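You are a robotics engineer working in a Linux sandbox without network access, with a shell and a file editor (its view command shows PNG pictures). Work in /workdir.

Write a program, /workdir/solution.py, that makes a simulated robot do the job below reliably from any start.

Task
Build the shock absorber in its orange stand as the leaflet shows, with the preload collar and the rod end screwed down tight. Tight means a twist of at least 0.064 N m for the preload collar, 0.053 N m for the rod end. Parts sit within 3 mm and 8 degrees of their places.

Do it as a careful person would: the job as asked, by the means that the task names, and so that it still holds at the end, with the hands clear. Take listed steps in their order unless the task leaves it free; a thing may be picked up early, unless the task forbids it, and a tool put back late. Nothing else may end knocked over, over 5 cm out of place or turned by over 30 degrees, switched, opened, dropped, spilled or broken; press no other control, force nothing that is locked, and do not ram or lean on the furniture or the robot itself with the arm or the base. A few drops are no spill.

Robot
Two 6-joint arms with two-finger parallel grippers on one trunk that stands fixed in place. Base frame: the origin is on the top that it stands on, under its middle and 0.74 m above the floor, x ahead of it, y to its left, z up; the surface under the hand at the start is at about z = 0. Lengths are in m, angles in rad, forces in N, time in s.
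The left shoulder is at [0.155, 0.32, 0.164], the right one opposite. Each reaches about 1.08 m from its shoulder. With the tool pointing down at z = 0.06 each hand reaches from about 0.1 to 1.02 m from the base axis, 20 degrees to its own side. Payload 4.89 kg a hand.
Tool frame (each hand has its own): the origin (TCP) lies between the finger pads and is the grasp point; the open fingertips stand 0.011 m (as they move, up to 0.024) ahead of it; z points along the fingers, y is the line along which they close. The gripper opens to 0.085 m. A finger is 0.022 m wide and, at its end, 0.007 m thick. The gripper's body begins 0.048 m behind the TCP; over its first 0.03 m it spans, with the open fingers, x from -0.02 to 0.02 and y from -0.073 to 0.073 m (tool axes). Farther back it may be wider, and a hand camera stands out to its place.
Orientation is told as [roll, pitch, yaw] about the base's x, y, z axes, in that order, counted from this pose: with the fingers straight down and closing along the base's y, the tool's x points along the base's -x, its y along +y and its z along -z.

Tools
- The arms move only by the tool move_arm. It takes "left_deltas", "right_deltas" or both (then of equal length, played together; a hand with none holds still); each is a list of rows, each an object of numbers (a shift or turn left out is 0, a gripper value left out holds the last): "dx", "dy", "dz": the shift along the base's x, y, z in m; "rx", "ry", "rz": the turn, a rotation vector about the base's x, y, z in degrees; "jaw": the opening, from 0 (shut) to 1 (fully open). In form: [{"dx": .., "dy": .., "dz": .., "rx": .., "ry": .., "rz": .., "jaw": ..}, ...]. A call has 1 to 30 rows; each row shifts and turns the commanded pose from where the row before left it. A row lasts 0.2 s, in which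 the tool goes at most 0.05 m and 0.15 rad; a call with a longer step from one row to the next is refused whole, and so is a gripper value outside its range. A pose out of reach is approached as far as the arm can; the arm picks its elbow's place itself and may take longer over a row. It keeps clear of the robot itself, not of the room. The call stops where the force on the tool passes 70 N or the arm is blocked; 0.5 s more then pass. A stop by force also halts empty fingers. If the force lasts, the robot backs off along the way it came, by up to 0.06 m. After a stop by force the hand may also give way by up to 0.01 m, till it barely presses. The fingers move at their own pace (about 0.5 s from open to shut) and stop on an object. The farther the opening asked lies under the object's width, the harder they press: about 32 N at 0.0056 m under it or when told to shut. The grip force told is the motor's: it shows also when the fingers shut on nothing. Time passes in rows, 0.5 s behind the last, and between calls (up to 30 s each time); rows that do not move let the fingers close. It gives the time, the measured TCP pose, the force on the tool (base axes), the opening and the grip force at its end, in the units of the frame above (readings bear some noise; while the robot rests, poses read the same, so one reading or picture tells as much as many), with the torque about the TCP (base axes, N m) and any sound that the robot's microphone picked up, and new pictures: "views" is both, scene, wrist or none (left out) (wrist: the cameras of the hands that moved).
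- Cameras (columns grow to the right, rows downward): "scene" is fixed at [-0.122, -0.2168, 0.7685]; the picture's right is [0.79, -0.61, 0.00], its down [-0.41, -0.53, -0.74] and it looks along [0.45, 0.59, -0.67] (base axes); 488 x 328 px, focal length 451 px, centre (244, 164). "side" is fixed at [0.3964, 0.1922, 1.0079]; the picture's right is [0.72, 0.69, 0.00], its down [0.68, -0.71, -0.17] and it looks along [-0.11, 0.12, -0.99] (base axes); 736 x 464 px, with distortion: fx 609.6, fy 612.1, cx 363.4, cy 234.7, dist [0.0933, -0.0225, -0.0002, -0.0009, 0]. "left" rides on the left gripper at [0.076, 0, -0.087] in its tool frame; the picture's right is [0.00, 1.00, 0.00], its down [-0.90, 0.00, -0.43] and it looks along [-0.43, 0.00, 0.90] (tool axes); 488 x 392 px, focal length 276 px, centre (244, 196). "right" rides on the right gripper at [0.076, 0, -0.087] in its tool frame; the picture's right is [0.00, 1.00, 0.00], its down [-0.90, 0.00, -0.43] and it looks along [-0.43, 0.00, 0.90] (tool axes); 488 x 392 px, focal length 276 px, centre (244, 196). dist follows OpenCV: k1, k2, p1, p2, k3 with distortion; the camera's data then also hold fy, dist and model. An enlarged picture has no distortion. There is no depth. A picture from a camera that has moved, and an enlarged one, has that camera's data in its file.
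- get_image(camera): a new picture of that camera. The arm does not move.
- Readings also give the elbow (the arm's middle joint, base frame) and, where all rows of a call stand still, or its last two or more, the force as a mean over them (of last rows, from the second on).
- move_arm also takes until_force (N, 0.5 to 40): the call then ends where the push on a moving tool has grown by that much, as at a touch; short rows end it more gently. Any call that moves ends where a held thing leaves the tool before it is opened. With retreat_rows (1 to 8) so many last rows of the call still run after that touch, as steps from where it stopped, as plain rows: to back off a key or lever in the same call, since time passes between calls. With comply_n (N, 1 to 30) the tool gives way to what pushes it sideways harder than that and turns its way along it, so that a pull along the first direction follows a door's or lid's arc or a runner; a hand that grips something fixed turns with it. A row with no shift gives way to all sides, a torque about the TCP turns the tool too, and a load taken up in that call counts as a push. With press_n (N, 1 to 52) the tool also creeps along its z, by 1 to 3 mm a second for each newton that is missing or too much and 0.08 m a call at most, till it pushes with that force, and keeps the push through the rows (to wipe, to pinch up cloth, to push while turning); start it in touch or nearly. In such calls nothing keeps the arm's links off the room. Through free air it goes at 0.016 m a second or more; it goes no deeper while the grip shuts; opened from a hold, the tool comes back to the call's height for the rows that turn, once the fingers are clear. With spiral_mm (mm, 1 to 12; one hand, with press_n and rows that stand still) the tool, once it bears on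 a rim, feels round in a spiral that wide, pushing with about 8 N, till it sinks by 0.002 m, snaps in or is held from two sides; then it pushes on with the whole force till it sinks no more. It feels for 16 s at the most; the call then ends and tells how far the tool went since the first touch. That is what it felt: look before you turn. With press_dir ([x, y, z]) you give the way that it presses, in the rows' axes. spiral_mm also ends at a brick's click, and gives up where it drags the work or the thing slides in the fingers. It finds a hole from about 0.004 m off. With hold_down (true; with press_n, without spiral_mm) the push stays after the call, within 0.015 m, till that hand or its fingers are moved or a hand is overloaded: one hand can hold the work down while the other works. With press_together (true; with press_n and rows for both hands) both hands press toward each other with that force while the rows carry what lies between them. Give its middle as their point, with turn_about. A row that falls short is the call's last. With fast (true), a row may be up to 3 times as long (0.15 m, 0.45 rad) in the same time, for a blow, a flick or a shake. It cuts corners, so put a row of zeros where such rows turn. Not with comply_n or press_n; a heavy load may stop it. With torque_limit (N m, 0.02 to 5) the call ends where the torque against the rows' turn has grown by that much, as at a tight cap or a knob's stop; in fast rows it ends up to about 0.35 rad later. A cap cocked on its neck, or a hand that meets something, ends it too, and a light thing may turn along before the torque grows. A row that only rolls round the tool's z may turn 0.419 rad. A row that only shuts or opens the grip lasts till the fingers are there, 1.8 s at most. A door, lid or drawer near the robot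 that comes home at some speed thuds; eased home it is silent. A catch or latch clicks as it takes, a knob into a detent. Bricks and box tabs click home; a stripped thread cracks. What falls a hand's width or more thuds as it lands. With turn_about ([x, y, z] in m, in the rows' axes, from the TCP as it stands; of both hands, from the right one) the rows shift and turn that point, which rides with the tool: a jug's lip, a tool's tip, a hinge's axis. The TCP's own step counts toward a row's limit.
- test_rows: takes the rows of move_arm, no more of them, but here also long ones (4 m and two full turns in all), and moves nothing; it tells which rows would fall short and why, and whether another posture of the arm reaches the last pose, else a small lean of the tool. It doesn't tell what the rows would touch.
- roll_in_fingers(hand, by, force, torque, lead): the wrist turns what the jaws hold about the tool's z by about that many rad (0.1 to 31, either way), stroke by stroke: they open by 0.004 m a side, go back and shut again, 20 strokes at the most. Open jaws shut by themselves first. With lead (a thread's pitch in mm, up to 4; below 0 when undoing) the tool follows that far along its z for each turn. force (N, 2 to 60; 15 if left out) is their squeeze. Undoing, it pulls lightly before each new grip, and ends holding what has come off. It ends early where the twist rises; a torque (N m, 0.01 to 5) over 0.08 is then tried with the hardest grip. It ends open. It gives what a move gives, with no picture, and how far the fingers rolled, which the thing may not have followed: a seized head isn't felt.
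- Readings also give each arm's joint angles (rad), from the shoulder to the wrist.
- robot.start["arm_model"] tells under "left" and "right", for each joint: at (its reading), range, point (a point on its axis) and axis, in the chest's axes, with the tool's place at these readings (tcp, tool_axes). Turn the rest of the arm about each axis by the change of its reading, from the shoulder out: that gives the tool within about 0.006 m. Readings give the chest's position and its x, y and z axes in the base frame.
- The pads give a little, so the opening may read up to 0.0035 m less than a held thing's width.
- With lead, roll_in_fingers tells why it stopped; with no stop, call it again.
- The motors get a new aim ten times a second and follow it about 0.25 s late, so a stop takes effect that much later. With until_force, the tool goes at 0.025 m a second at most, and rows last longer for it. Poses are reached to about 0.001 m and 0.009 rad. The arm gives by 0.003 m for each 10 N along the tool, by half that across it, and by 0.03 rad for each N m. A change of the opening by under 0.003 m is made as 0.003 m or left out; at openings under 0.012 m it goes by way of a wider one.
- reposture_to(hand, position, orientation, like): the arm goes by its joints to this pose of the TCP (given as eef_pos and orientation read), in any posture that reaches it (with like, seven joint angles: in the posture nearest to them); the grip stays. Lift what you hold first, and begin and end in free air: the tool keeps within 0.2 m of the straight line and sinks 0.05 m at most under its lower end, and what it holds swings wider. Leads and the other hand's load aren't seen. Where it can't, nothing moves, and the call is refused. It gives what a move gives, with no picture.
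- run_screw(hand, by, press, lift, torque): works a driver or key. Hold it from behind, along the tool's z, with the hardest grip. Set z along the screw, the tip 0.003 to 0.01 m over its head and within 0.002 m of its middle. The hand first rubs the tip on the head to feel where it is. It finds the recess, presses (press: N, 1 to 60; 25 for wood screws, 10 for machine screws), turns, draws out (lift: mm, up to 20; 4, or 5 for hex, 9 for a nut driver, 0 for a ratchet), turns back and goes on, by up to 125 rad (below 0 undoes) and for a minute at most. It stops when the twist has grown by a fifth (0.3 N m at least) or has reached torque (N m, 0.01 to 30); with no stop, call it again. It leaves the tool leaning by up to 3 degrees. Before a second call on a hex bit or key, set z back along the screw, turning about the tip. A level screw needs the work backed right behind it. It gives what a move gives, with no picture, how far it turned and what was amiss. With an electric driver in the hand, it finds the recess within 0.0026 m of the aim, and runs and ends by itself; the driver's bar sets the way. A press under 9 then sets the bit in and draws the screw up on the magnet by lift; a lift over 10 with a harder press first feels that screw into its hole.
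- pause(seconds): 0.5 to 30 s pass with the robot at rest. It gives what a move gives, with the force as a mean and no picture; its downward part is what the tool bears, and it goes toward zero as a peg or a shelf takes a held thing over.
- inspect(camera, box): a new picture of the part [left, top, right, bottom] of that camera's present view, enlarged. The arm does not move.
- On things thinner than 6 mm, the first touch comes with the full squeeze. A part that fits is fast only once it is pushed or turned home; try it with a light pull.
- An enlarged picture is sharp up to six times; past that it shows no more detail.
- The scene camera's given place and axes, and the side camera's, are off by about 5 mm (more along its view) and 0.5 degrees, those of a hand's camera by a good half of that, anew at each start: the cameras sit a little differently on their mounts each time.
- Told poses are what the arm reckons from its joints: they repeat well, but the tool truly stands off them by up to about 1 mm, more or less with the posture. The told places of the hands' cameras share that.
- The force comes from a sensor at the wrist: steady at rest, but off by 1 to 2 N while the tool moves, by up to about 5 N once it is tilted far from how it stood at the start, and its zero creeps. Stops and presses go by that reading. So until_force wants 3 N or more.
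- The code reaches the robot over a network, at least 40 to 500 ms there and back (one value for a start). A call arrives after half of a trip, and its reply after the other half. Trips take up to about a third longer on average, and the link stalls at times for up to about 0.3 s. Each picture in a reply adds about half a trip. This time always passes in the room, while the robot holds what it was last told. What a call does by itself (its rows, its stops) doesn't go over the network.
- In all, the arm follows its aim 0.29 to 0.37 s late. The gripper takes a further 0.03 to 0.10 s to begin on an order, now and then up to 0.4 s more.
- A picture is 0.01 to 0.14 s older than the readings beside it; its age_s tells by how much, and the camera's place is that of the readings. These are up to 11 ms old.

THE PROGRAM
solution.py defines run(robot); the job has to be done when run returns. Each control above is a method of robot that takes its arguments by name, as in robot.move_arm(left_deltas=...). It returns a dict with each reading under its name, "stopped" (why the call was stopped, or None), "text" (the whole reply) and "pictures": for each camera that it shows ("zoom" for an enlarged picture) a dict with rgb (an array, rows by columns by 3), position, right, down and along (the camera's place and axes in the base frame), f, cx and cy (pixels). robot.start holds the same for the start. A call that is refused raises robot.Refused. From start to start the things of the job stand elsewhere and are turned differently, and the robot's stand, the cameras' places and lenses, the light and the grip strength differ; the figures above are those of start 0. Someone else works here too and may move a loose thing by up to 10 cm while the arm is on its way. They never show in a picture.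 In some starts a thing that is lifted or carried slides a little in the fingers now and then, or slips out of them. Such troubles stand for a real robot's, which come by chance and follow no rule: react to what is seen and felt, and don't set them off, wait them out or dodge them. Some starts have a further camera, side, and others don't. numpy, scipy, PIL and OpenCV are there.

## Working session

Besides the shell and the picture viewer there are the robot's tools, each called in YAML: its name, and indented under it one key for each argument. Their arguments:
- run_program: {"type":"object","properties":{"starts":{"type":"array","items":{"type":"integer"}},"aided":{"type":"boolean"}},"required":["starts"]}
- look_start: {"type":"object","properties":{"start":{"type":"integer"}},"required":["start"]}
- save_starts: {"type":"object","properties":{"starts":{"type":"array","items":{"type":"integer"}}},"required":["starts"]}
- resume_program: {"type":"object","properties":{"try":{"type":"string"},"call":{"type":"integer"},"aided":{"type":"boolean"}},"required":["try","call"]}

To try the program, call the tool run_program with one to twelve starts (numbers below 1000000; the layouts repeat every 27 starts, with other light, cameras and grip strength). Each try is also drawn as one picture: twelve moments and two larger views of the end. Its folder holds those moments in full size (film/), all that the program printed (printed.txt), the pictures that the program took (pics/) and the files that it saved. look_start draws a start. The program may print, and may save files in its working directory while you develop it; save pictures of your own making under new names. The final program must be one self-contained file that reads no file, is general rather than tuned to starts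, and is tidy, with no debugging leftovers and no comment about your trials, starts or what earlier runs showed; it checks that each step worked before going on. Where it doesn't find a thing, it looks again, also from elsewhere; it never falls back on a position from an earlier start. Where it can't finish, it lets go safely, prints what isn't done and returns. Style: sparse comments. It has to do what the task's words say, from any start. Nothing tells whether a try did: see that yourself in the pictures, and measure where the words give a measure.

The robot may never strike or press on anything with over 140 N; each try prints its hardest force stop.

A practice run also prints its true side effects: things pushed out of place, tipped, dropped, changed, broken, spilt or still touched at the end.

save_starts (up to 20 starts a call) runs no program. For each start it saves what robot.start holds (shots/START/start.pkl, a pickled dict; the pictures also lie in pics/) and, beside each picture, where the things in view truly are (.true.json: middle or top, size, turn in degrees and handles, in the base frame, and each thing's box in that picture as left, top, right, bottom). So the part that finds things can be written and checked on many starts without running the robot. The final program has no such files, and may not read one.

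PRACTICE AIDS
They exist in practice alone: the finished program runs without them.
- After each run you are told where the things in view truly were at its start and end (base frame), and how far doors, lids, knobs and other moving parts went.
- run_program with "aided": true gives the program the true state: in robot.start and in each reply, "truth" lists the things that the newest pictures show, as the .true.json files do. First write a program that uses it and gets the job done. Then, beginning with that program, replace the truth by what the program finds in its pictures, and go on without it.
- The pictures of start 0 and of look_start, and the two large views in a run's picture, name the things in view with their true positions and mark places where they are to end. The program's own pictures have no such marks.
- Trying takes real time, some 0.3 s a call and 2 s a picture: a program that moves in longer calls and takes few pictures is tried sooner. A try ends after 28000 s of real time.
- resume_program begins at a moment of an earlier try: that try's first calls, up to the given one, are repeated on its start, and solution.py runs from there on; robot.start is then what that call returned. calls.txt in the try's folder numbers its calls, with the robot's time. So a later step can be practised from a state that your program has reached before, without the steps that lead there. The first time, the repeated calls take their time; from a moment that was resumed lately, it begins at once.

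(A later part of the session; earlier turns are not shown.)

View /workdir/m.png

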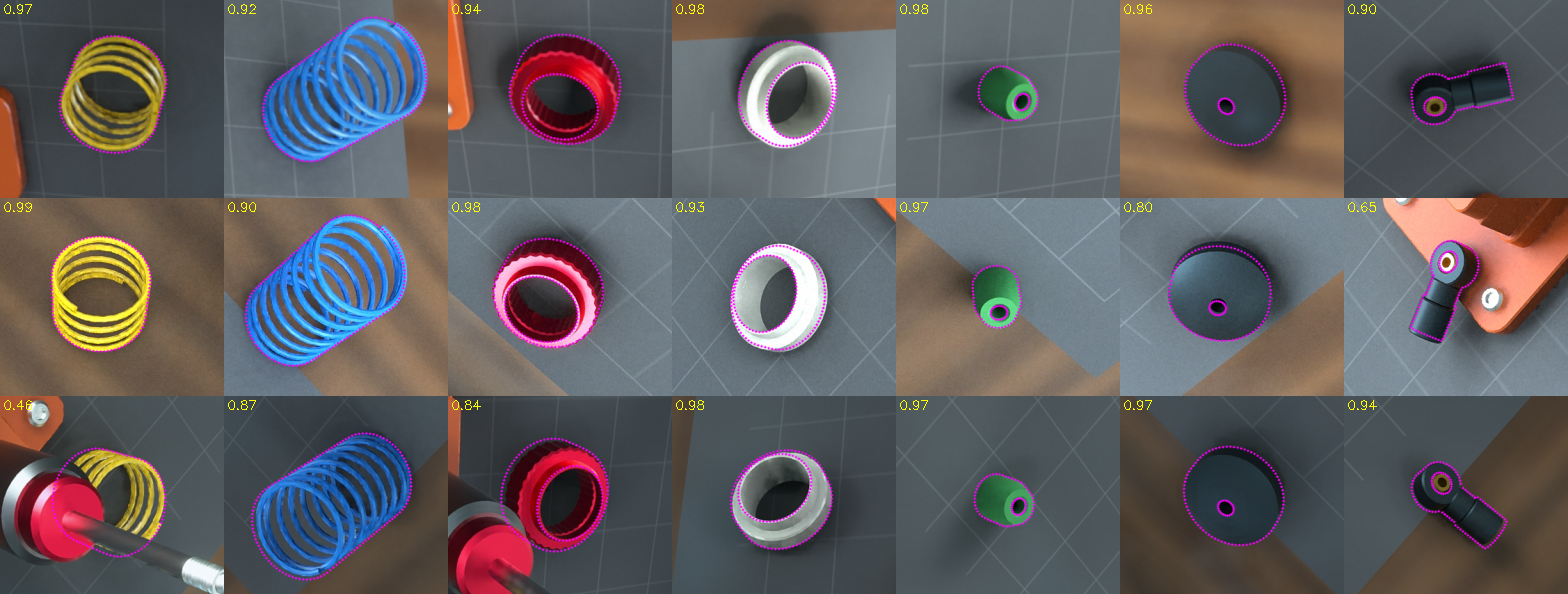

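```bash
cd /workdir && ls && ls dev && cat mk.sh && cat dev/core.py
```

```text
__pycache__
dev
dv.py
feas.py
last.sh
lay.py
m.png
m2.png
mk.sh
mont.py
pics
runs
shots
solution.py
start0
summ.py
summ.txt
t1.py
t2.py
t3.py
arm.py
c1.py
chart.py
core.py
e1.py
e10.py
e11.py
e12.py
e13.py
e14.py
e15.py
e16.py
e17.py
e18.py
e2.py
e3.py
e4.py
e5.py
e6.py
e7.py
e8.py
e9.py
kin0.py
meas.py
pic.py
shape.py
tri.py
xarm.py
xw.py
#!/bin/bash
cd /workdir/dev; cat core.py "$@" > ../solution.py; python3 -m py_compile ../solution.py
"""Builds the shock absorber in its stand with one working arm and its hand camera."""
import cv2
import numpy as np
from scipy import ndimage, optimize
from scipy.spatial.transform import Rotation

UP = np.array([0.0, 0.0, 1.0])
TOOL_DOWN = np.diag([-1.0, 1.0, -1.0])
SIGN = {'left': 1.0, 'right': -1.0}
JOINTS = [0, 1, 3, 4, 5, 6]
Q_LOW = np.array([-2.93, -1.62, 0.22, -1.1, 0.22, -2.93])
Q_HIGH = np.array([2.93, 1.9, 2.8, 4.7, 2.92, 2.93])
Q_PARK = np.array([1.57, -0.65, 1.6, 0.95, 1.571, 0.0])
Q_WEIGHT = np.array([1.0, 1.0, 0.8, 0.4, 0.4, 0.2])
MAX_JAW = 0.085
rad = np.radians


class Trouble(Exception):
    """A step did not work."""


def unit(v):
    return v / np.linalg.norm(v, axis=-1, keepdims=True)


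def level(angle):
    return np.array([np.cos(angle), np.sin(angle), 0.0])


def wrap(angle):
    return (angle + np.pi) % (2 * np.pi) - np.pi


def turn(rotvec):
    return Rotation.from_rotvec(rotvec).as_matrix()


def rotvec(R):
    return Rotation.from_matrix(R).as_rotvec()


def tool_axes(heading, tilt):
    """Fingers down, then tilted to point along the heading; a positive tilt raises the camera."""
    h = level(heading)
    x, z = np.cos(tilt) * h + np.sin(tilt) * UP, np.sin(tilt) * h - np.cos(tilt) * UP
    return np.column_stack([x, np.cross(z, x), z])


# ---------------------------------------------------------------- kinematics

def shoulder(side):
    return np.array([0.06, SIGN[side] * 0.42, 0.164])


def links(side, Q):
    """Joint places and axes for an array of postures."""
    s, q = SIGN[side], np.atleast_2d(Q).T[..., None]
    zero = 0 * q[0]
    out = np.hstack([np.cos(q[0]), -s * np.sin(q[0]), zero])
    inward = np.hstack([-np.sin(q[0]), -s * np.cos(q[0]), zero])

    def lean(a):
        return np.sin(a) * out + np.cos(a) * UP

    upper, fore, pitch = lean(q[1]), lean(q[1] + q[2]), q[1] + q[2] - q[3]
    elbow = shoulder(side) + 0.425 * upper
    wrist = elbow + 0.392 * fore
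    neck = lean(pitch + np.pi / 2)
    z = -lean(pitch) * np.sin(q[4]) + inward * np.cos(q[4])
    x = -np.cos(q[5]) * neck + s * np.sin(q[5]) * np.cross(z, neck)
    return dict(out=out, inward=inward, upper=upper, fore=fore, elbow=elbow, wrist=wrist, neck=neck,
                tcp=wrist + 0.134 * inward + 0.1 * neck + 0.242 * z, R=np.stack([x, np.cross(z, x), z], -1))


def forward(side, q):
    k = links(side, q)
    return k['tcp'][0], k['R'][0]


def inverse(side, p, R):
    """The elbow-up posture for a tool pose, or None."""
    s, z = SIGN[side], R[:, 2]
    w = p - 0.242 * z - shoulder(side)
    reach = np.hypot(w[0], w[1])
    if reach < 0.165:
        return None
    a = np.arctan2(w[1], w[0]) + s * np.arcsin(0.134 / reach)
    out, inward = level(a), level(a - s * np.pi / 2)
    pitch = np.arctan2(-z @ out, -z[2])
    neck = np.cos(pitch) * out - np.sin(pitch) * UP
    u, v = w @ out - 0.1 * np.cos(pitch), w[2] + 0.1 * np.sin(pitch)
    c = (u * u + v * v - 0.425 ** 2 - 0.392 ** 2) / (2 * 0.425 * 0.392)
    if abs(c) > 1:
        return None
    bend = np.arccos(c)
    lift = np.arctan2(u, v) - np.arctan2(0.392 * np.sin(bend), 0.425 + 0.392 * c)
    roll = np.arctan2(s * R[:, 0] @ np.cross(z, neck), -R[:, 0] @ neck)
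    q = np.array([wrap(-s * a), lift, bend, lift + bend - pitch, np.arccos(z @ inward), roll])
    return q if np.all(q > Q_LOW) and np.all(q < Q_HIGH) else None


def finger_tip(jaw):
    """How far the fingertips stand ahead of the TCP."""
    return np.sqrt(0.0575 ** 2 - (jaw / 2 - 0.0066) ** 2) - 0.0339


def hand_balls(jaw):
    """Balls (x, y, z, radius) that cover the hand, in the tool frame; the fingertips come first."""
    tip, half, balls = finger_tip(jaw), jaw / 2, []
    for s in (-1, 1):
        balls += [(x, s * (half + 0.0035), tip - z, 0.0038) for x in (-0.008, -0.003, 0.003, 0.008)
                  for z in (0.003, 0.008, 0.014)]
    for s in (-1, 1):
        balls += [(x, s * (half + 0.0068), tip - z, 0.0072) for x in (-0.0045, 0.0045)
                  for z in (0.013, 0.02, 0.027, 0.034)]
        knuckle, outer = np.array([half + 0.008, tip - 0.046]), np.array([half + 0.027, tip - 0.05])
        crank = np.array([0.054 + 0.4 * min(half, 0.026), -0.062 - 0.5 * half])
        for a, b, x in ((knuckle, np.array([0.013, -0.075]), 0.011), (outer, crank, 0.006)):
            balls += [(u, s * y, z, 0.0105) for y, z in np.linspace(a, b, 4) for u in (-x, x)]
        balls += [(0, s * 0.02, -0.07, 0.024), (0, s * 0.035, -0.085, 0.022)]
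        balls += [(-0.044, s * 0.007, z, 0.018) for z in (-0.094, -0.111)]
    balls += [(0, 0, -0.07, 0.025), (0.081, 0, -0.098, 0.02), (0.06, 0, -0.108, 0.009), (0.045, 0, -0.114, 0.009)]
    balls += [(0, 0, z, 0.044) for z in (-0.115, -0.145, -0.18)]
    return np.array(balls)


FINGERTIP_BALLS = 24
HAND_BULK = np.array([(0, 0, 0.005, 0.03), (0, 0.04, -0.02, 0.035), (0, -0.04, -0.02, 0.035), (0, 0.04, -0.07, 0.035),
                      (0, -0.04, -0.07, 0.035), (0.081, 0, -0.098, 0.022), (-0.044, 0, -0.102, 0.028),
                      (0, 0, -0.12, 0.045), (0, 0, -0.18, 0.045), (0, 0, -0.242, 0.052)])


def arm_rods(side, k):
    """The arm's links as (from, to, radius), shoulder first."""
    s, i = shoulder(side), k['inward']
    neck = k['wrist'] + 0.134 * i
    head = neck + 0.1 * k['neck']
    return [(s + 0 * i, s + 0.155 * i, 0.067), (s + 0.138 * i, k['elbow'] + 0.138 * i, 0.054),
            (k['elbow'] + 0.01 * i, k['elbow'] + 0.155 * i, 0.064),
            (k['elbow'] + 0.007 * i, k['wrist'] + 0.007 * i, 0.045), (k['wrist'] - 0.015 * i, neck, 0.047),
            (neck - 0.02 * k['neck'], head, 0.047), (head - 0.02 * k['R'][..., 2], head + 0.06 * k['R'][..., 2], 0.047)]


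def in_base(k, points):
    return k['tcp'][:, None] + np.einsum('nij,mj->nmi', k['R'], points)


# ---------------------------------------------------------------- solids, as distance functions

def rod(a, b, radius):
    a, b = np.asarray(a, float), np.asarray(b, float)
    ab = b - a

    def distance(P):
        t = np.clip(((P - a) * ab).sum(-1) / ((ab * ab).sum(-1) + 1e-12), 0, 1)
        return np.linalg.norm(P - a - t[..., None] * ab, axis=-1) - radius
    return distance


def post(at, radius, top):
    def distance(P):
        side, over = np.hypot(P[..., 0] - at[0], P[..., 1] - at[1]) - radius, P[..., 2] - top
        return np.hypot(np.maximum(side, 0), np.maximum(over, 0)) + np.minimum(np.maximum(side, over), 0)
    return distance


def block(at, yaw, half_x, half_y, top):
    axes = np.array([level(yaw), level(yaw + np.pi / 2), UP])

    def distance(P):
        d = np.abs((P - [at[0], at[1], 0]) @ axes.T) - [half_x, half_y, top]
        return np.linalg.norm(np.maximum(d, 0), axis=-1) + np.minimum(d.max(-1), 0)
    return distance


def easel(a, b):
    """A leaflet that leans back from its foot line a-b, away from the robot."""
    along = unit(b - a)
    back = np.array([along[1], -along[0], 0.0]) * np.sign(along[1])
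    face = -0.887 * back + 0.462 * UP

    def distance(P):
        d = P - (a + b) / 2
        return np.maximum.reduce([d @ face, d[..., 2] - 0.268, np.abs(d @ along) - np.linalg.norm(b - a) / 2])
    return distance


def trunk(side):
    return post(shoulder(side), 0.066, 0.235), post(shoulder(side), 0.076, 0.03)


MAST = [post((-0.008, 0), 0.055, 0.1), block((-0.022, 0), 0, 0.093, 0.03, 0.125),
        rod((-0.008, 0, 0.11), (-0.165, 0, 0.8), 0.024), rod((-0.17, 0, 0.8), (-0.17, 0, 0.95), 0.1)]


class Space:
    """What one hand, with a given opening and load, has to keep clear of."""

    def __init__(self, side, jaw, solids, robot_solids, load=None):
        self.side, self.solids, self.robot_solids = side, solids, robot_solids
        self.hand = hand_balls(jaw)
        if load is not None:
            self.hand = np.vstack([self.hand, load])

    def room(self, Q, tips=0.012, hand=0.012, floor=0.012):
        """Distance to spare beyond the margins, for each posture."""
        k = links(self.side, Q)
        rods = arm_rods(self.side, k)
        arm = np.concatenate([np.linspace(a, b, n, axis=1) for (a, b, _), n in zip(rods, (4, 9, 4, 10, 4, 4, 3))], 1)
        arm_r = np.repeat([r for _, _, r in rods], (4, 9, 4, 10, 4, 4, 3))
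        P = np.concatenate([in_base(k, self.hand[:, :3]), arm], 1)
        size = np.r_[self.hand[:, 3], arm_r]
        margin = np.r_[np.full(len(self.hand), hand), np.full(len(arm_r), 0.015)]
        margin[:FINGERTIP_BALLS] = tips
        room = np.minimum.reduce([s(P) for s in self.solids]) - margin
        margin[:FINGERTIP_BALLS] = floor
        room = (np.minimum(room, P[..., 2] - margin) - size).min(1)

        bulk = in_base(k, HAND_BULK[:, :3])
        P, size = np.concatenate([bulk, arm], 1), np.r_[HAND_BULK[:, 3], arm_r]
        room = np.minimum(room, (np.minimum.reduce([s(P) for s in self.robot_solids]) - size).min(1) - 0.012)

        P, size = np.concatenate([bulk, arm[:, -11:]], 1), np.r_[HAND_BULK[:, 3], arm_r[-11:]]
        own = list(trunk(self.side)) + [rod(a[:, None], b[:, None], r) for a, b, r in rods[:2]]
        room = np.minimum(room, (np.minimum.reduce([s(P) for s in own]) - size).min(1) - 0.012)
        fore = rod(rods[3][0][:, None], rods[3][1][:, None], rods[3][2])
        return np.minimum(room, (fore(bulk[:, :-1]) - HAND_BULK[:-1, 3]).min(1) - 0.008)

    def room_along(self, poses, **margins):
        """The least room over a run of tool poses; -1 where the arm cannot follow them."""
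        Q = []
        for p, R in poses:
            Q.append(inverse(self.side, p, R))
            if Q[-1] is None or len(Q) > 1 and np.abs(Q[-1] - Q[-2]).max() > 1.0:
                return -1.0
        return self.room(np.array(Q), **margins).min()

    def passes(self, a, b, slack):
        Q = np.linspace(a, b, int(np.abs((b - a) * Q_WEIGHT).sum() / 0.02) + 2)
        k = links(self.side, Q)
        head = ((k['wrist'] + 0.1 * k['neck'] - shoulder(self.side)) * k['out']).sum(1)
        if np.abs(head).min() < 0.07 or head.min() * head.max() < 0:
            return False
        return self.room(Q[::5]).min() > slack and self.room(Q).min() > slack

    def path(self, a, b, tries=250):
        """Postures from a to b with straight, free joint moves between them, or None."""
        slack = min(0.0, self.room(np.array([a, b])).min() - 0.001)
        if self.passes(a, b, slack):
            return [a, b]
        ends = [forward(self.side, q) for q in (a, b)]
        for height in (0.1, 0.16, 0.22, 0.3, 0.4):
            way = [inverse(self.side, np.r_[p[:2], max(p[2], height)], R) for p, R in ends]
            way = [a] + [q for q in way if q is not None] + [b]
            if all(self.passes(u, v, slack) for u, v in zip(way, way[1:])):
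                return self.shorten(way, slack)
        rng = np.random.default_rng(0)
        trees = [[(a, [a])], [(b, [b])]]
        for n in range(tries):
            mine, other = trees[n % 2], trees[1 - n % 2]
            aim = np.clip(a + (b - a) * rng.random() + rng.normal(0, 0.5, 6), Q_LOW, Q_HIGH)
            q, way = min(mine, key=lambda t: np.abs((t[0] - aim) * Q_WEIGHT).sum())
            aim = q + (aim - q) * min(1, rng.uniform(0.2, 1.0) / np.abs((aim - q) * Q_WEIGHT).sum())
            if not self.passes(q, aim, slack):
                continue
            mine.append((aim, way + [aim]))
            q, rest = min(other, key=lambda t: np.abs((t[0] - aim) * Q_WEIGHT).sum())
            if self.passes(aim, q, slack):
                way = way + [aim] + rest[::-1]
                return self.shorten(way[::-1] if n % 2 else way, slack)
        return None

    def shorten(self, way, slack):
        out, i = [way[0]], 0
        while i < len(way) - 1:
            i = next(j for j in range(len(way) - 1, i, -1) if j == i + 1 or self.passes(way[i], way[j], slack))
            out.append(way[i])
        return out
```

```bash
cd /workdir && cat dev/pic.py dev/arm.py dev/chart.py
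```

```text
# ---------------------------------------------------------------- pictures

class Picture:
    """A hand camera's picture; lens is the camera's shift and turn from its told place, in the tool's axes."""

    def __init__(self, shot, tool, lens):
        self.shot, self.tool, self.rgb = shot, tool, np.ascontiguousarray(shot['rgb'])
        self.f, self.centre = shot['f'], np.array([shot['cx'], shot['cy']]) - 0.5
        self.correct(lens)

    def correct(self, lens):
        told = np.column_stack([self.shot[k] for k in ('right', 'down', 'along')])
        self.eye, self.axes = self.shot['position'] + self.tool @ lens[:3], turn(self.tool @ lens[3:]) @ told

    def project(self, P):
        d = (P - self.eye) @ self.axes
        return self.centre + self.f * d[..., :2] / np.maximum(d[..., 2:], 0.01)

    def scale(self, P):
        """Pixels to the metre at P."""
        return self.f / np.maximum((P - self.eye) @ self.axes[:, 2], 0.01)

    def ray(self, pixel):
        return unit(self.axes @ np.r_[pixel - self.centre, self.f])


# ---------------------------------------------------------------- arms

CAMERA_AT = np.array([0.076, 0.0, -0.087])


class Dropped(Trouble):
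    """The hand does not hold the part."""


class Arm:
    """One arm: its latest readings, its moves and its camera."""

    def __init__(self, robot, side):
        self.robot, self.side = robot, side
        self.view, self.lens = robot.start['pictures'][side], np.zeros(6)
        self.take(robot.start)
        self.aim_p, self.aim_R, self.jaw = self.p, self.R, self.width
        self.mount = self.R.T @ np.column_stack([self.view[k] for k in ('right', 'down', 'along')])

    def take(self, reply):
        def read(name):
            return np.array(reply[f'{self.side}_{name}'])
        self.p, self.q = read('eef_pos'), read('joint angles')[JOINTS]
        self.R = Rotation.from_euler('xyz', read('orientation')).as_matrix() @ TOOL_DOWN
        self.force, self.moment = read('contact_force'), read('moment')
        self.width, self.squeeze = float(read('grip_width')), float(read('grasp_force'))

    def play(self, poses, jaw=None, **options):
        """Moves through the poses. True if a touch or a twist that was asked for ended the move."""
        for first in range(0, len(poses), 30):
            rows = []
            for p, R in poses[first:first + 30]:
                shift = np.round(p - self.aim_p, 4)
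                spin = np.round(np.degrees(rotvec(R @ self.aim_R.T)), 2)
                rows.append(dict(zip(('dx', 'dy', 'dz', 'rx', 'ry', 'rz'), map(float, np.r_[shift, spin]))))
                self.aim_p, self.aim_R = self.aim_p + shift, turn(rad(spin)) @ self.aim_R
            if jaw is not None:
                self.jaw, rows[0]['jaw'] = jaw, float(np.clip(jaw / MAX_JAW, 0, 1))
            reply = self.robot.move_arm(**{self.side + '_deltas': rows}, **options)
            self.take(reply)
            why = reply['stopped'] or 'out of reach' in reply['text'] and 'out of reach'
            if why:
                self.aim_p, self.aim_R = self.p, self.R
                if 'left the tool' in why:
                    raise Dropped('it slipped out of the fingers')
                if options and reply['stopped']:
                    return True
                raise Trouble(f'the {self.side} arm was stopped: {why}')
        return False

    def rest(self, rows=2):
        self.play([(self.aim_p, self.aim_R)] * rows)

    def grip(self, jaw):
        self.play([(self.aim_p, self.aim_R)], jaw)

    def line(self, p, R=None, step=0.02, still=0, **options):
        R = self.aim_R if R is None else R
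        spin = rotvec(R @ self.aim_R.T)
        n = int(max(np.linalg.norm(p - self.aim_p) / step, np.linalg.norm(spin) / 0.12)) + 1
        poses = [(self.aim_p + (p - self.aim_p) * t, turn(spin * t) @ self.aim_R) for t in np.arange(1, n + 1) / n]
        return self.play(poses + poses[-1:] * still, **options)

    def follow(self, way, last, jaw=None):
        """Runs straight joint moves through the postures, ending at rest in the pose last."""
        poses = []
        for a, b in zip(way, way[1:]):
            k = links(self.side, np.linspace(a, b, 41))
            shift = np.linalg.norm(np.diff(k['tcp'], axis=0), axis=1).max()
            spin = np.linalg.norm(rotvec(k['R'][1:] @ k['R'][:-1].transpose(0, 2, 1)), axis=1).max()
            k = links(self.side, np.linspace(a, b, int(40 * max(shift / 0.04, spin / 0.125)) + 2)[1:])
            poses += zip(k['tcp'], k['R'])
        self.play(poses + [last] * 2, jaw)

    def look(self, target=None, span=None):
        """The whole view, or one enlarged to show span metres round the target."""
        if target is None:
            return Picture(self.robot.get_image(camera=self.side)['pictures'][self.side], self.R, self.lens)
        axes = dict(zip(('right', 'down', 'along'), (self.R @ self.mount).T))
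        whole = Picture({**self.view, **axes, 'position': self.p + self.R @ CAMERA_AT}, self.R, self.lens)
        size = np.array(whole.rgb.shape[1::-1], float)
        half = size / 2 * np.clip(span * whole.scale(target) / size[1], 1 / 6, 1)
        middle = np.clip(whole.project(target), half, size - half)
        box = [float(x) for x in np.r_[middle - half, middle + half]]
        return Picture(self.robot.inspect(camera=self.side, box=box)['pictures']['zoom'], self.R, self.lens)

    def solids(self):
        k = links(self.side, self.q)
        hand = rod(k['tcp'][0], k['tcp'][0] - 0.2 * k['R'][0][:, 2], 0.09)
        return [rod(a[0], b[0], r) for a, b, r in arm_rods(self.side, k)] + [hand, *trunk(self.side)]


def likeness(rgb, colour):
    """How strongly each pixel shows a colour, from 0 to about 1."""
    r, g, b = np.moveaxis(rgb.astype(np.float32), -1, 0)
    high, low = np.maximum(np.maximum(r, g), b), np.minimum(np.minimum(r, g), b)
    if colour == 'white':
        return np.clip(2 * low - high, 0, None) / 255
    if colour == 'black':
        return np.clip(1 - (r + high) / 255, 0, None)
    excess = {'red': r - g - 2 * np.maximum(g - b, 0), 'orange': 3 * np.minimum(0.64 * r - g, g - b),
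              'yellow': g - b - 1.5 * np.abs(r - g), 'green': 1.5 * (g - np.maximum(r, b)),
              'blue': 1.5 * (b - np.maximum(r, g)) - 0.2 * b}[colour]
    return np.clip(excess / (high + 25), 0, 1)


def in_sight(eye, P, solids):
    rays = eye + (P - eye)[:, None] * np.linspace(0, 1, 60)[:, None]
    return np.minimum.reduce([s(rays) for s in solids]).min(1) > 0


class Chart:
    """A whole picture laid flat on the table."""
    CELL = 0.0015

    def __init__(self, picture, jaw, middle, hiding):
        self.picture, self.hiding = picture, hiding
        self.corner = np.array([middle[0] - 0.36, middle[1] - 0.54, 0.006])
        self.P = self.place(np.moveaxis(np.mgrid[:480, :720], 0, -1))
        free = np.pad(np.ones(np.array(picture.rgb.shape[:2]) - 4, np.uint8), 2)
        for ball in hand_balls(jaw)[:-8]:
            at = picture.eye + picture.tool @ (ball[:3] - CAMERA_AT)
            cv2.circle(free, picture.project(at).astype(int), int(1.2 * ball[3] * picture.scale(at)), 0, -1)
        pixels = picture.project(self.P).astype(np.float32)
        self.rgb = cv2.remap(picture.rgb, pixels, None, cv2.INTER_LINEAR, borderMode=cv2.BORDER_REPLICATE)
        self.seen = (cv2.remap(free, pixels, None, cv2.INTER_NEAREST) > 0) & (picture.scale(self.P) > 330)
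        self.ground = cv2.medianBlur(self.rgb, 45).astype(np.float32) + 8

    def place(self, cells):
        return self.corner + self.CELL * cells @ np.eye(2, 3)

    def shows(self, P):
        cells = ((P - self.corner)[:, :2].T / self.CELL).round()
        seen = ndimage.map_coordinates(cv2.erode(self.seen.astype(np.uint8), np.ones((11, 11))), cells, order=0) > 0
        return seen & in_sight(self.picture.eye, P, self.hiding)

    def strength(self, colour):
        ratio = np.log((self.rgb + 8.0) / self.ground).astype(np.float32)
        if colour == 'white':
            return np.clip(ratio.min(-1), 0, 1) * np.clip(1 - 4 * np.ptp(self.rgb, axis=-1) / (self.rgb.max(-1) + 8.0), 0, 1)
        if colour == 'black':
            return np.clip(-ratio[..., 0], 0, 1) * (np.ptp(self.rgb, axis=-1) < 0.45 * self.rgb.max(-1) + 8)
        return likeness(self.rgb, colour)

    def spots(self, colour, radius):
        """Patches of a colour that are about so large, as (strength, place), strongest first."""
        strength = self.strength(colour) * self.seen
        inner = cv2.GaussianBlur(strength, (0, 0), 0.7 * radius / self.CELL)
        peak = inner - cv2.GaussianBlur(strength, (0, 0), 1.8 * radius / self.CELL)
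        cells = np.argwhere((peak == cv2.dilate(peak, np.ones((15, 15)))) & (peak > 0.015))
        P, values = self.place(cells), peak[tuple(cells.T)]
        shown = self.shows(P)
        return sorted(zip(values[shown], P[shown]), key=lambda spot: -spot[0])

    def patches(self, colour):
        """The outlines of all that has a strong colour, as (middle, yaw, length, width)."""
        mask = ((likeness(self.rgb, colour) > 0.25) & self.seen).astype(np.uint8)
        mask = cv2.morphologyEx(mask, cv2.MORPH_CLOSE, np.ones((5, 5)))
        found = []
        for contour in cv2.findContours(mask.T.copy(), cv2.RETR_EXTERNAL, cv2.CHAIN_APPROX_SIMPLE)[0]:
            middle, size, yaw = cv2.minAreaRect(contour)
            if min(size) > 4:
                found.append((self.place(np.array(middle)), rad(yaw), *(self.CELL * np.array(size))))
        return found

    def paper_edge(self):
        """Points where, going ahead, the table gives way to something light and broad."""
        light = cv2.GaussianBlur(self.rgb.min(-1).astype(np.float32) + 8, (0, 0), 1)
        before = ndimage.maximum_filter1d(light, 15, axis=0, origin=7)
        after = np.minimum(ndimage.maximum_filter1d(light, 5, axis=0, origin=-2), self.ground.min(-1)[np.r_[12:480, [479] * 12]])
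        step = np.log(after[4:] / before[:-4]) * cv2.erode(self.seen.astype(np.uint8), np.ones((9, 3)))[2:-2]
        P = self.P[2:-2][(step > 0.2) & (step == ndimage.maximum_filter1d(step, 15, axis=0))][::2]
        return P[in_sight(self.picture.eye, P, self.hiding)] * [1, 1, 0]


def leaflet_foot(P):
    """The ends of the longest straight run among the points, drawn out to a leaflet's width."""
    best = P[:0]
    for yaw in rad(np.arange(-35, 35, 0.5)) if len(P) else ():
        ahead = P @ level(yaw)
        order = np.sort(ahead)
        first = order[np.argmax(np.searchsorted(order, order + 0.01) - np.arange(len(order)))]
        on = P[(ahead >= first) & (ahead <= first + 0.01)]
        if len(on) > len(best):
            best, along = on, level(yaw + np.pi / 2)
    if len(best) < 30:
        return None
    low, high = np.percentile((best - best.mean(0)) @ along, [0.5, 99.5])
    spare = max(0.42 - (high - low), 0.005)
    return best.mean(0) + (low - spare) * along, best.mean(0) + (high + spare) * along
```

```bash
cd /workdir && cat dev/shape.py dev/c1.py
```

```text
# ---------------------------------------------------------------- shapes

def rings(*profile):
    """Points of the circles (radius, height) round the z axis; in mm, returned in m."""
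    a = np.linspace(0, 2 * np.pi, 48, endpoint=False)
    return np.vstack([np.column_stack([r * np.cos(a), r * np.sin(a), z + 0 * a]) for r, z in profile]) / 1000


def across(points):
    """Rings laid on their side to make the rod end's eye, with its bore along y."""
    return points[:, [0, 2, 1]] + 0.0213 * UP


class Shape:
    """Convex pieces that give the silhouette, and rims with the direction they are seen from."""

    def __init__(self, name, colour, pieces, rims=(), seat=None, grip=0.001, either_way=False):
        self.name, self.colour, self.pieces, self.rims = name, colour, pieces, rims
        self.seat, self.grip, self.either_way = seat, grip, either_way
        self.points = np.vstack(pieces)
        self.height, self.radius = self.points[:, 2].max(), self.points[:, 0].max()


def bore(radius, height):
    return [(rings((radius, 0)), -UP), (rings((radius, height)), UP)]


COLLAR = Shape('preload collar', 'red', [rings((14.8, 0), (14.8, 8.5)), rings((11.4, 8.5), (11.4, 12.5))],
               bore(10.4, 12.5), seat=0.0442)
SHORT_SPRING = Shape('short spring', 'yellow', [rings((13.5, 0.8), (13.5, 17.2))],
                     seat=0.049, grip=0.003, either_way=True)
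COUPLER = Shape('spring coupler', 'white', [rings((14, 3.7), (14, 9.3)), rings((11, 0), (11, 13))],
                bore(10.5, 13), seat=0.0635, either_way=True)
BUMP_STOP = Shape('bump stop', 'green', [rings((6.5, 0), (6.5, 8.5), (5, 13))], bore(2.3, 13), seat=0.092)
LONG_SPRING = Shape('long spring', 'blue', [rings((13.5, 0.8), (13.5, 45.2))],
                    seat=0.073, grip=0.018, either_way=True)
SEAT = Shape('spring seat', 'black', [rings((14, 3.5), (14, 8), (3, 12)), rings((11.3, 0), (11.3, 3.5))],
             bore(2.3, 12), seat=0.1155)
ROD_END = Shape('rod end', 'black',
                [rings((5, 0), (5, 10.4)), rings((4.4, 10.4), (4.4, 18)), across(rings((6, -3.3), (6, 3.3)))],
                [(across(rings((3, 3.4 * s))), np.array([0, s, 0])) for s in (-1, 1)], seat=0.1318)
PARTS = [COLLAR, SHORT_SPRING, COUPLER, BUMP_STOP, LONG_SPRING, SEAT, ROD_END]
STAND = Shape('stand', 'orange', [np.vstack([rings((5, 0), (5, 6)) + [x, y, 0] for x in (-0.026, 0.026)
                                             for y in (-0.033, 0.033)])])
ROD_TIP = Shape('rod', 'white', [rings((2, -1.5), (2, -0.5))])


class Pose:
    """Where a shape's origin is and how it is turned."""

    def __init__(self, shape, p, R=np.eye(3), match=0.0):
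        self.shape, self.p, self.R, self.match = shape, np.array(p, float), R, match
        self.axis = R[:, 2]
        self.middle = self.p + self.axis * shape.height / 2

    def place(self, points):
        return self.p + points @ self.R.T

    def moved(self, shift, spin=np.zeros(3)):
        """Shifted, and turned about its middle."""
        return Pose(self.shape, self.middle + shift + turn(spin) @ (self.p - self.middle), turn(spin) @ self.R, self.match)

    def outline(self, picture):
        """Points along the edges that the picture would show, with their normals in the picture."""
        rims = [points for points, facing in self.shape.rims if self.R @ facing @ unit(picture.eye - self.p) > 0.3]
        loops = []
        for piece in self.shape.pieces + rims:
            P = self.place(piece)
            hull = cv2.convexHull(picture.project(P).astype(np.float32), returnPoints=False)[:, 0]
            P = P[np.r_[hull, hull[0]]]
            corners = picture.project(P)
            sides = np.diff(corners, axis=0)
            normals = unit(sides[:, ::-1] * [1, -1] + 1e-9)
            way = np.r_[0, np.cumsum(np.linalg.norm(sides, axis=1))]
            at = np.linspace(0, way[-1], int(way[-1] / picture.scale(self.p) / 0.0012) + 12, endpoint=False)
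            loops.append((np.column_stack([np.interp(at, way, c) for c in P.T]),
                          normals[np.searchsorted(way, at, 'right') - 1], normals, (normals * corners[:-1]).sum(1)))
        points, normals = [], []
        for i, (P, N, _, _) in enumerate(loops):
            free = np.ones(len(P), bool)
            for j, (_, _, sides, offsets) in enumerate(loops[:len(self.shape.pieces)]):
                if j != i and i < len(self.shape.pieces):
                    free &= (picture.project(P) @ sides.T - offsets).max(1) > 0
            points.append(P[free])
            normals.append(N[free])
        return np.vstack(points), np.vstack(normals)


def sample(image, pixels):
    return cv2.remap(image, pixels.astype(np.float32), None, cv2.INTER_LINEAR)


class Edges:
    """The sharp edges of a picture that border on one colour."""

    def __init__(self, picture, colour):
        self.picture = picture
        light = np.log(picture.rgb.astype(np.float32) + 12)
        sharp = cv2.GaussianBlur(light, (0, 0), 1.3) - 0.8 * cv2.GaussianBlur(light, (0, 0), 4)
        self.dy, self.dx = np.gradient(sharp, axis=(0, 1))
        self.grain = 3 * np.median(np.linalg.norm(self.dx, axis=-1)) + 0.004
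        own = np.clip(likeness(cv2.GaussianBlur(picture.rgb, (0, 0), 1), colour) / 0.3, 0.1, 1)
        self.own = cv2.GaussianBlur(cv2.dilate(own, np.ones((9, 9))), (0, 0), 1.5)

    def strength(self, dx, dy, nx, ny):
        along, aside = (np.linalg.norm(v, axis=-1) for v in (dx * nx + dy * ny, dy * nx - dx * ny))
        return np.maximum(along - aside, 0) / self.grain

    def search(self, poses, reach, keep=3):
        """The best of the poses, each slid across the line of sight to where it matches best."""
        picture, found = self.picture, []
        pad = int(reach * picture.scale(poses[0].middle) / 2) + 1
        maps = []
        for a in np.arange(12) * np.pi / 12:
            s = self.strength(self.dx, self.dy, np.float32(np.cos(a)), np.float32(np.sin(a)))
            s = cv2.GaussianBlur(cv2.dilate(s * s / (s * s + 1) * self.own, np.ones((3, 3))), (0, 0), 1.5)
            maps.append(np.pad(s[::2, ::2], 2 * pad))
        for pose in poses:
            P, N = pose.outline(picture)
            ways = np.round(np.arctan2(N[:, 1], N[:, 0]) / np.pi * 12).astype(int) % 12
            total = np.zeros((2 * pad + 1,) * 2, np.float32)
            for (u, v), way in zip(np.round(picture.project(P) / 2).astype(int) + pad, ways):
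                window = maps[way][max(v, 0):v + 2 * pad + 1, max(u, 0):u + 2 * pad + 1]
                if window.shape == total.shape:
                    total += window
            shift = 2 * (np.array(np.unravel_index(total.argmax(), total.shape))[::-1] - pad)
            found.append((total.max() / len(P), pose, shift))
        return [(pose, shift) for _, pose, shift in sorted(found, key=lambda f: -f[0])[:keep]]

    def offsets(self, pose, width):
        """For each outline point, how far outward (m) the strongest edge near it lies, and its weight."""
        P, N = pose.outline(self.picture)
        scale = self.picture.scale(P)
        steps = np.linspace(-1, 1, 33) * max(width, 1.5 / scale.mean())
        pixels = self.picture.project(P)[:, None] + N[:, None] * (steps * scale[:, None])[..., None]
        s = self.strength(sample(self.dx, pixels), sample(self.dy, pixels), N[:, :1, None], N[:, 1:, None])
        own = sample(self.own, pixels)
        best = np.arange(len(P)), (s * own * (1 - 0.6 * (steps / steps[-1]) ** 2)).argmax(1)
        return P, N, steps[best[1]], s[best] ** 2 / (s[best] ** 2 + 1) * own[best]


FREE = np.eye(6)
ON_TABLE, ANYWHERE = FREE[[0, 1, 5]], FREE[:3]


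def refine(pose, views, freedom):
    """Fits the pose to the edges of the views; the rows of freedom are the shifts and turns allowed."""
    for width in (0.0012, 0.0012, 0.0008, 0.0006, 0.0004):
        rows, gaps, weights = [], [], []
        for view in views:
            P, N, gap, weight = view.offsets(pose, width)
            outward = unit(np.cross(np.cross(view.picture.eye - P, N @ view.picture.axes[:, :2].T), view.picture.eye - P))
            rows.append(np.hstack([outward, np.cross(P - pose.middle, outward) / 0.02]) @ freedom.T)
            gaps.append(gap)
            weights.append(weight)
        rows, gaps, weights = np.vstack(rows), np.hstack(gaps), np.hstack(weights)
        step = np.zeros(len(freedom))
        for _ in range(4):
            w = weights / (1 + ((gaps - rows @ step) / (0.3 * width)) ** 2)
            step = np.linalg.solve((rows.T * w) @ rows + 0.03 * np.eye(len(step)), rows.T @ (w * gaps))
        pose = pose.moved((step @ freedom)[:3], (step @ freedom)[3:] / 0.02)
    pose.match = np.mean([view.offsets(pose, 0.0003)[3].mean() for view in views])
    return pose


def match(picture, poses, reach, freedom=ON_TABLE):
    """The best fit to the picture, starting from any of the poses within reach of their places."""
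    edges, fits = Edges(picture, poses[0].shape.colour), []
    for pose, shift in edges.search(poses, reach, 4):
        ray = picture.ray(picture.project(pose.middle) + shift)
        ways = np.column_stack([freedom[0, :3], freedom[1, :3], -ray])
        fits.append(refine(pose.moved(ways[:, :2] @ np.linalg.solve(ways, picture.eye - pose.middle)[:2]), [edges], freedom))
    return max(fits, key=lambda pose: pose.match)


def resting(shape, at, axis, floor=0.0):
    """The shape with its axis that way, its middle over a place and its lowest point on the floor."""
    side = unit(np.cross(UP, axis)) if abs(axis[2]) < 0.999 else level(0)
    R = np.column_stack([side, np.cross(axis, side), axis])
    p = at - axis * shape.height / 2
    return Pose(shape, [p[0], p[1], floor - (shape.points @ R[2]).min()], R)


def lying(shape, at, floor=0.0):
    slope = -0.085 if shape is ROD_END else 0.0
    return [resting(shape, at, unit(level(a) + slope * UP), floor)
            for a in rad(np.arange(0, 180 if shape.either_way else 360, 10))]
import pickle,time
from PIL import Image
np.set_printoptions(precision=4, suppress=True, linewidth=200)
class Rec:
    def __init__(s,robot): s.r=robot; s.start=robot.start; s.Refused=robot.Refused; s.truth={}; s.note(robot.start)
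    def note(s,r):
        for t in r.get('truth') or []:
            n=t['name']
            if n=='leaflet' and abs(t['yaw']+90)<.1 and t['centre'][0] in(0.619,0.569) and t['centre'][1]<-0.3: n='leaflet2'
            s.truth[n]=t
        return r
    def __getattr__(s,k): return lambda **kw: s.note(getattr(s.r,k)(**kw))
SZ={'short spring':(.0135,.018),'long spring':(.0135,.046),'preload collar':(.015,.0125),'spring coupler':(.014,.013),'bump stop':(.0065,.013),'spring seat':(.014,.012),'rod end':(.013,.012)}
def view_pose(target, heading, tilt, sight, distance):
    R = tool_axes(heading, tilt)
    return target - R @ (CAMERA_AT + distance * np.array([-np.sin(sight), 0, np.cos(sight)])), R
def views(side,target,sight,distance,leans,headings):
    away=target-shoulder(side); a=np.arctan2(away[1],away[0])
    for lean in rad(leans):
        for d in rad([0,45,-45,90,-90,135,-135,180] if lean else [0]):
            for h in headings:
                R=turn(lean*level(a+d-np.pi/2))@tool_axes(h,sight)
                yield target - R @ (CAMERA_AT + distance * np.array([-np.sin(sight), 0, np.cos(sight)])), R
def run(robot):
    robot=Rec(robot); arms={s:Arm(robot,s) for s in SIGN}; data=[]
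    solids=[block((1.3,0),0,1,3,.27),block((1.7,0),0,1,3,3)]
    def space(a): return Space(a.side,a.jaw,solids,arms['left' if a.side=='right' else 'right'].solids()+MAST)
    def park(a):
        way=space(a).path(a.q,Q_PARK,60)
        if way: a.follow(way,forward(a.side,Q_PARK))
        else: print('no park',a.side)
    def visit(a,poses,near=True):
        sp=space(a); c=[(inverse(a.side,*P),P) for P in poses]; c=[x for x in c if x[0] is not None]
        if near: c.sort(key=lambda x:np.abs((x[0]-a.q)*Q_WEIGHT).sum())
        for q,P in c:
            if sp.room(q)[0]>0:
                way=sp.path(a.q,q,40)
                if way: a.follow(way,P); return True
        print('no view'); return False
    def keep(tag,a,p): data.append(dict(tag=tag,shot=p.shot,q={s:arms[s].q for s in SIGN},side=a.side,p=a.p,R=a.R,jaw=a.jaw,truth=dict(robot.truth)))
    park(arms['left']); a=arms['right']; s=rad(12.8)
    visit(a,[view_pose(np.array([.28,.1,0]),h,s,s,.55) for h in rad([180,0,160,-160])],False); keep('over',a,a.look())
    S=np.array(robot.truth['shock body']['centre'])*[1,1,0]; keep('stand0',a,a.look(S,.16))
    solids=[block(S+[1.09,0,0],0,1,3,.27),block(S+[1.4,0,0],0,1,3,3),post(S,.05,.14)]
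    if S[1]<0: park(a); a=arms['left']
    for dx,dy in((.11,-.17),(-.09,-.17),(-.09,.17),(.11,.17)):
        if visit(a,views(a.side,S+[dx,dy,0],s,.45,[0,10,20,30],rad([180,0,160,-160])),False): keep('survey',a,a.look())
    T=robot.truth; L=T['leaflet']; y=rad(L['yaw']); c=np.array(L['centre'])*[1,1,0]-.0965*level(y+np.pi/2)
    solids=[easel(c-.21*level(y),c+.21*level(y)),block(S+[1.4,0,0],0,1,3,3),post(S,.03,.14),block(S+[1.15,-1.45,0],0,1,1,.27),block(S,0,2,2,.046)]
    H=rad(np.arange(0,360,15)); t=rad(38.6)
    if visit(a,[view_pose(S+.135*UP,h,t,t,.155) for h in H]):
        keep('stand',a,a.look(S+.09*UP,.1)); keep('tip',a,a.look(S+.135*UP,.03))
    for n in SZ:
        if n not in T: print('unseen',n); continue
        P=np.array(T[n]['centre'])
        if visit(a,views(a.side,P,s,.26,[35],H[::3])): keep('oblique '+n,a,a.look(P,.07))
        P=np.array(T[n]['centre'])
        if visit(a,[view_pose(P,h,t,t,.2) for h in H]): keep('hover '+n,a,a.look(P,.05))
    pickle.dump(data,open('data.pkl','wb'))
    print('cpu',time.process_time())
```

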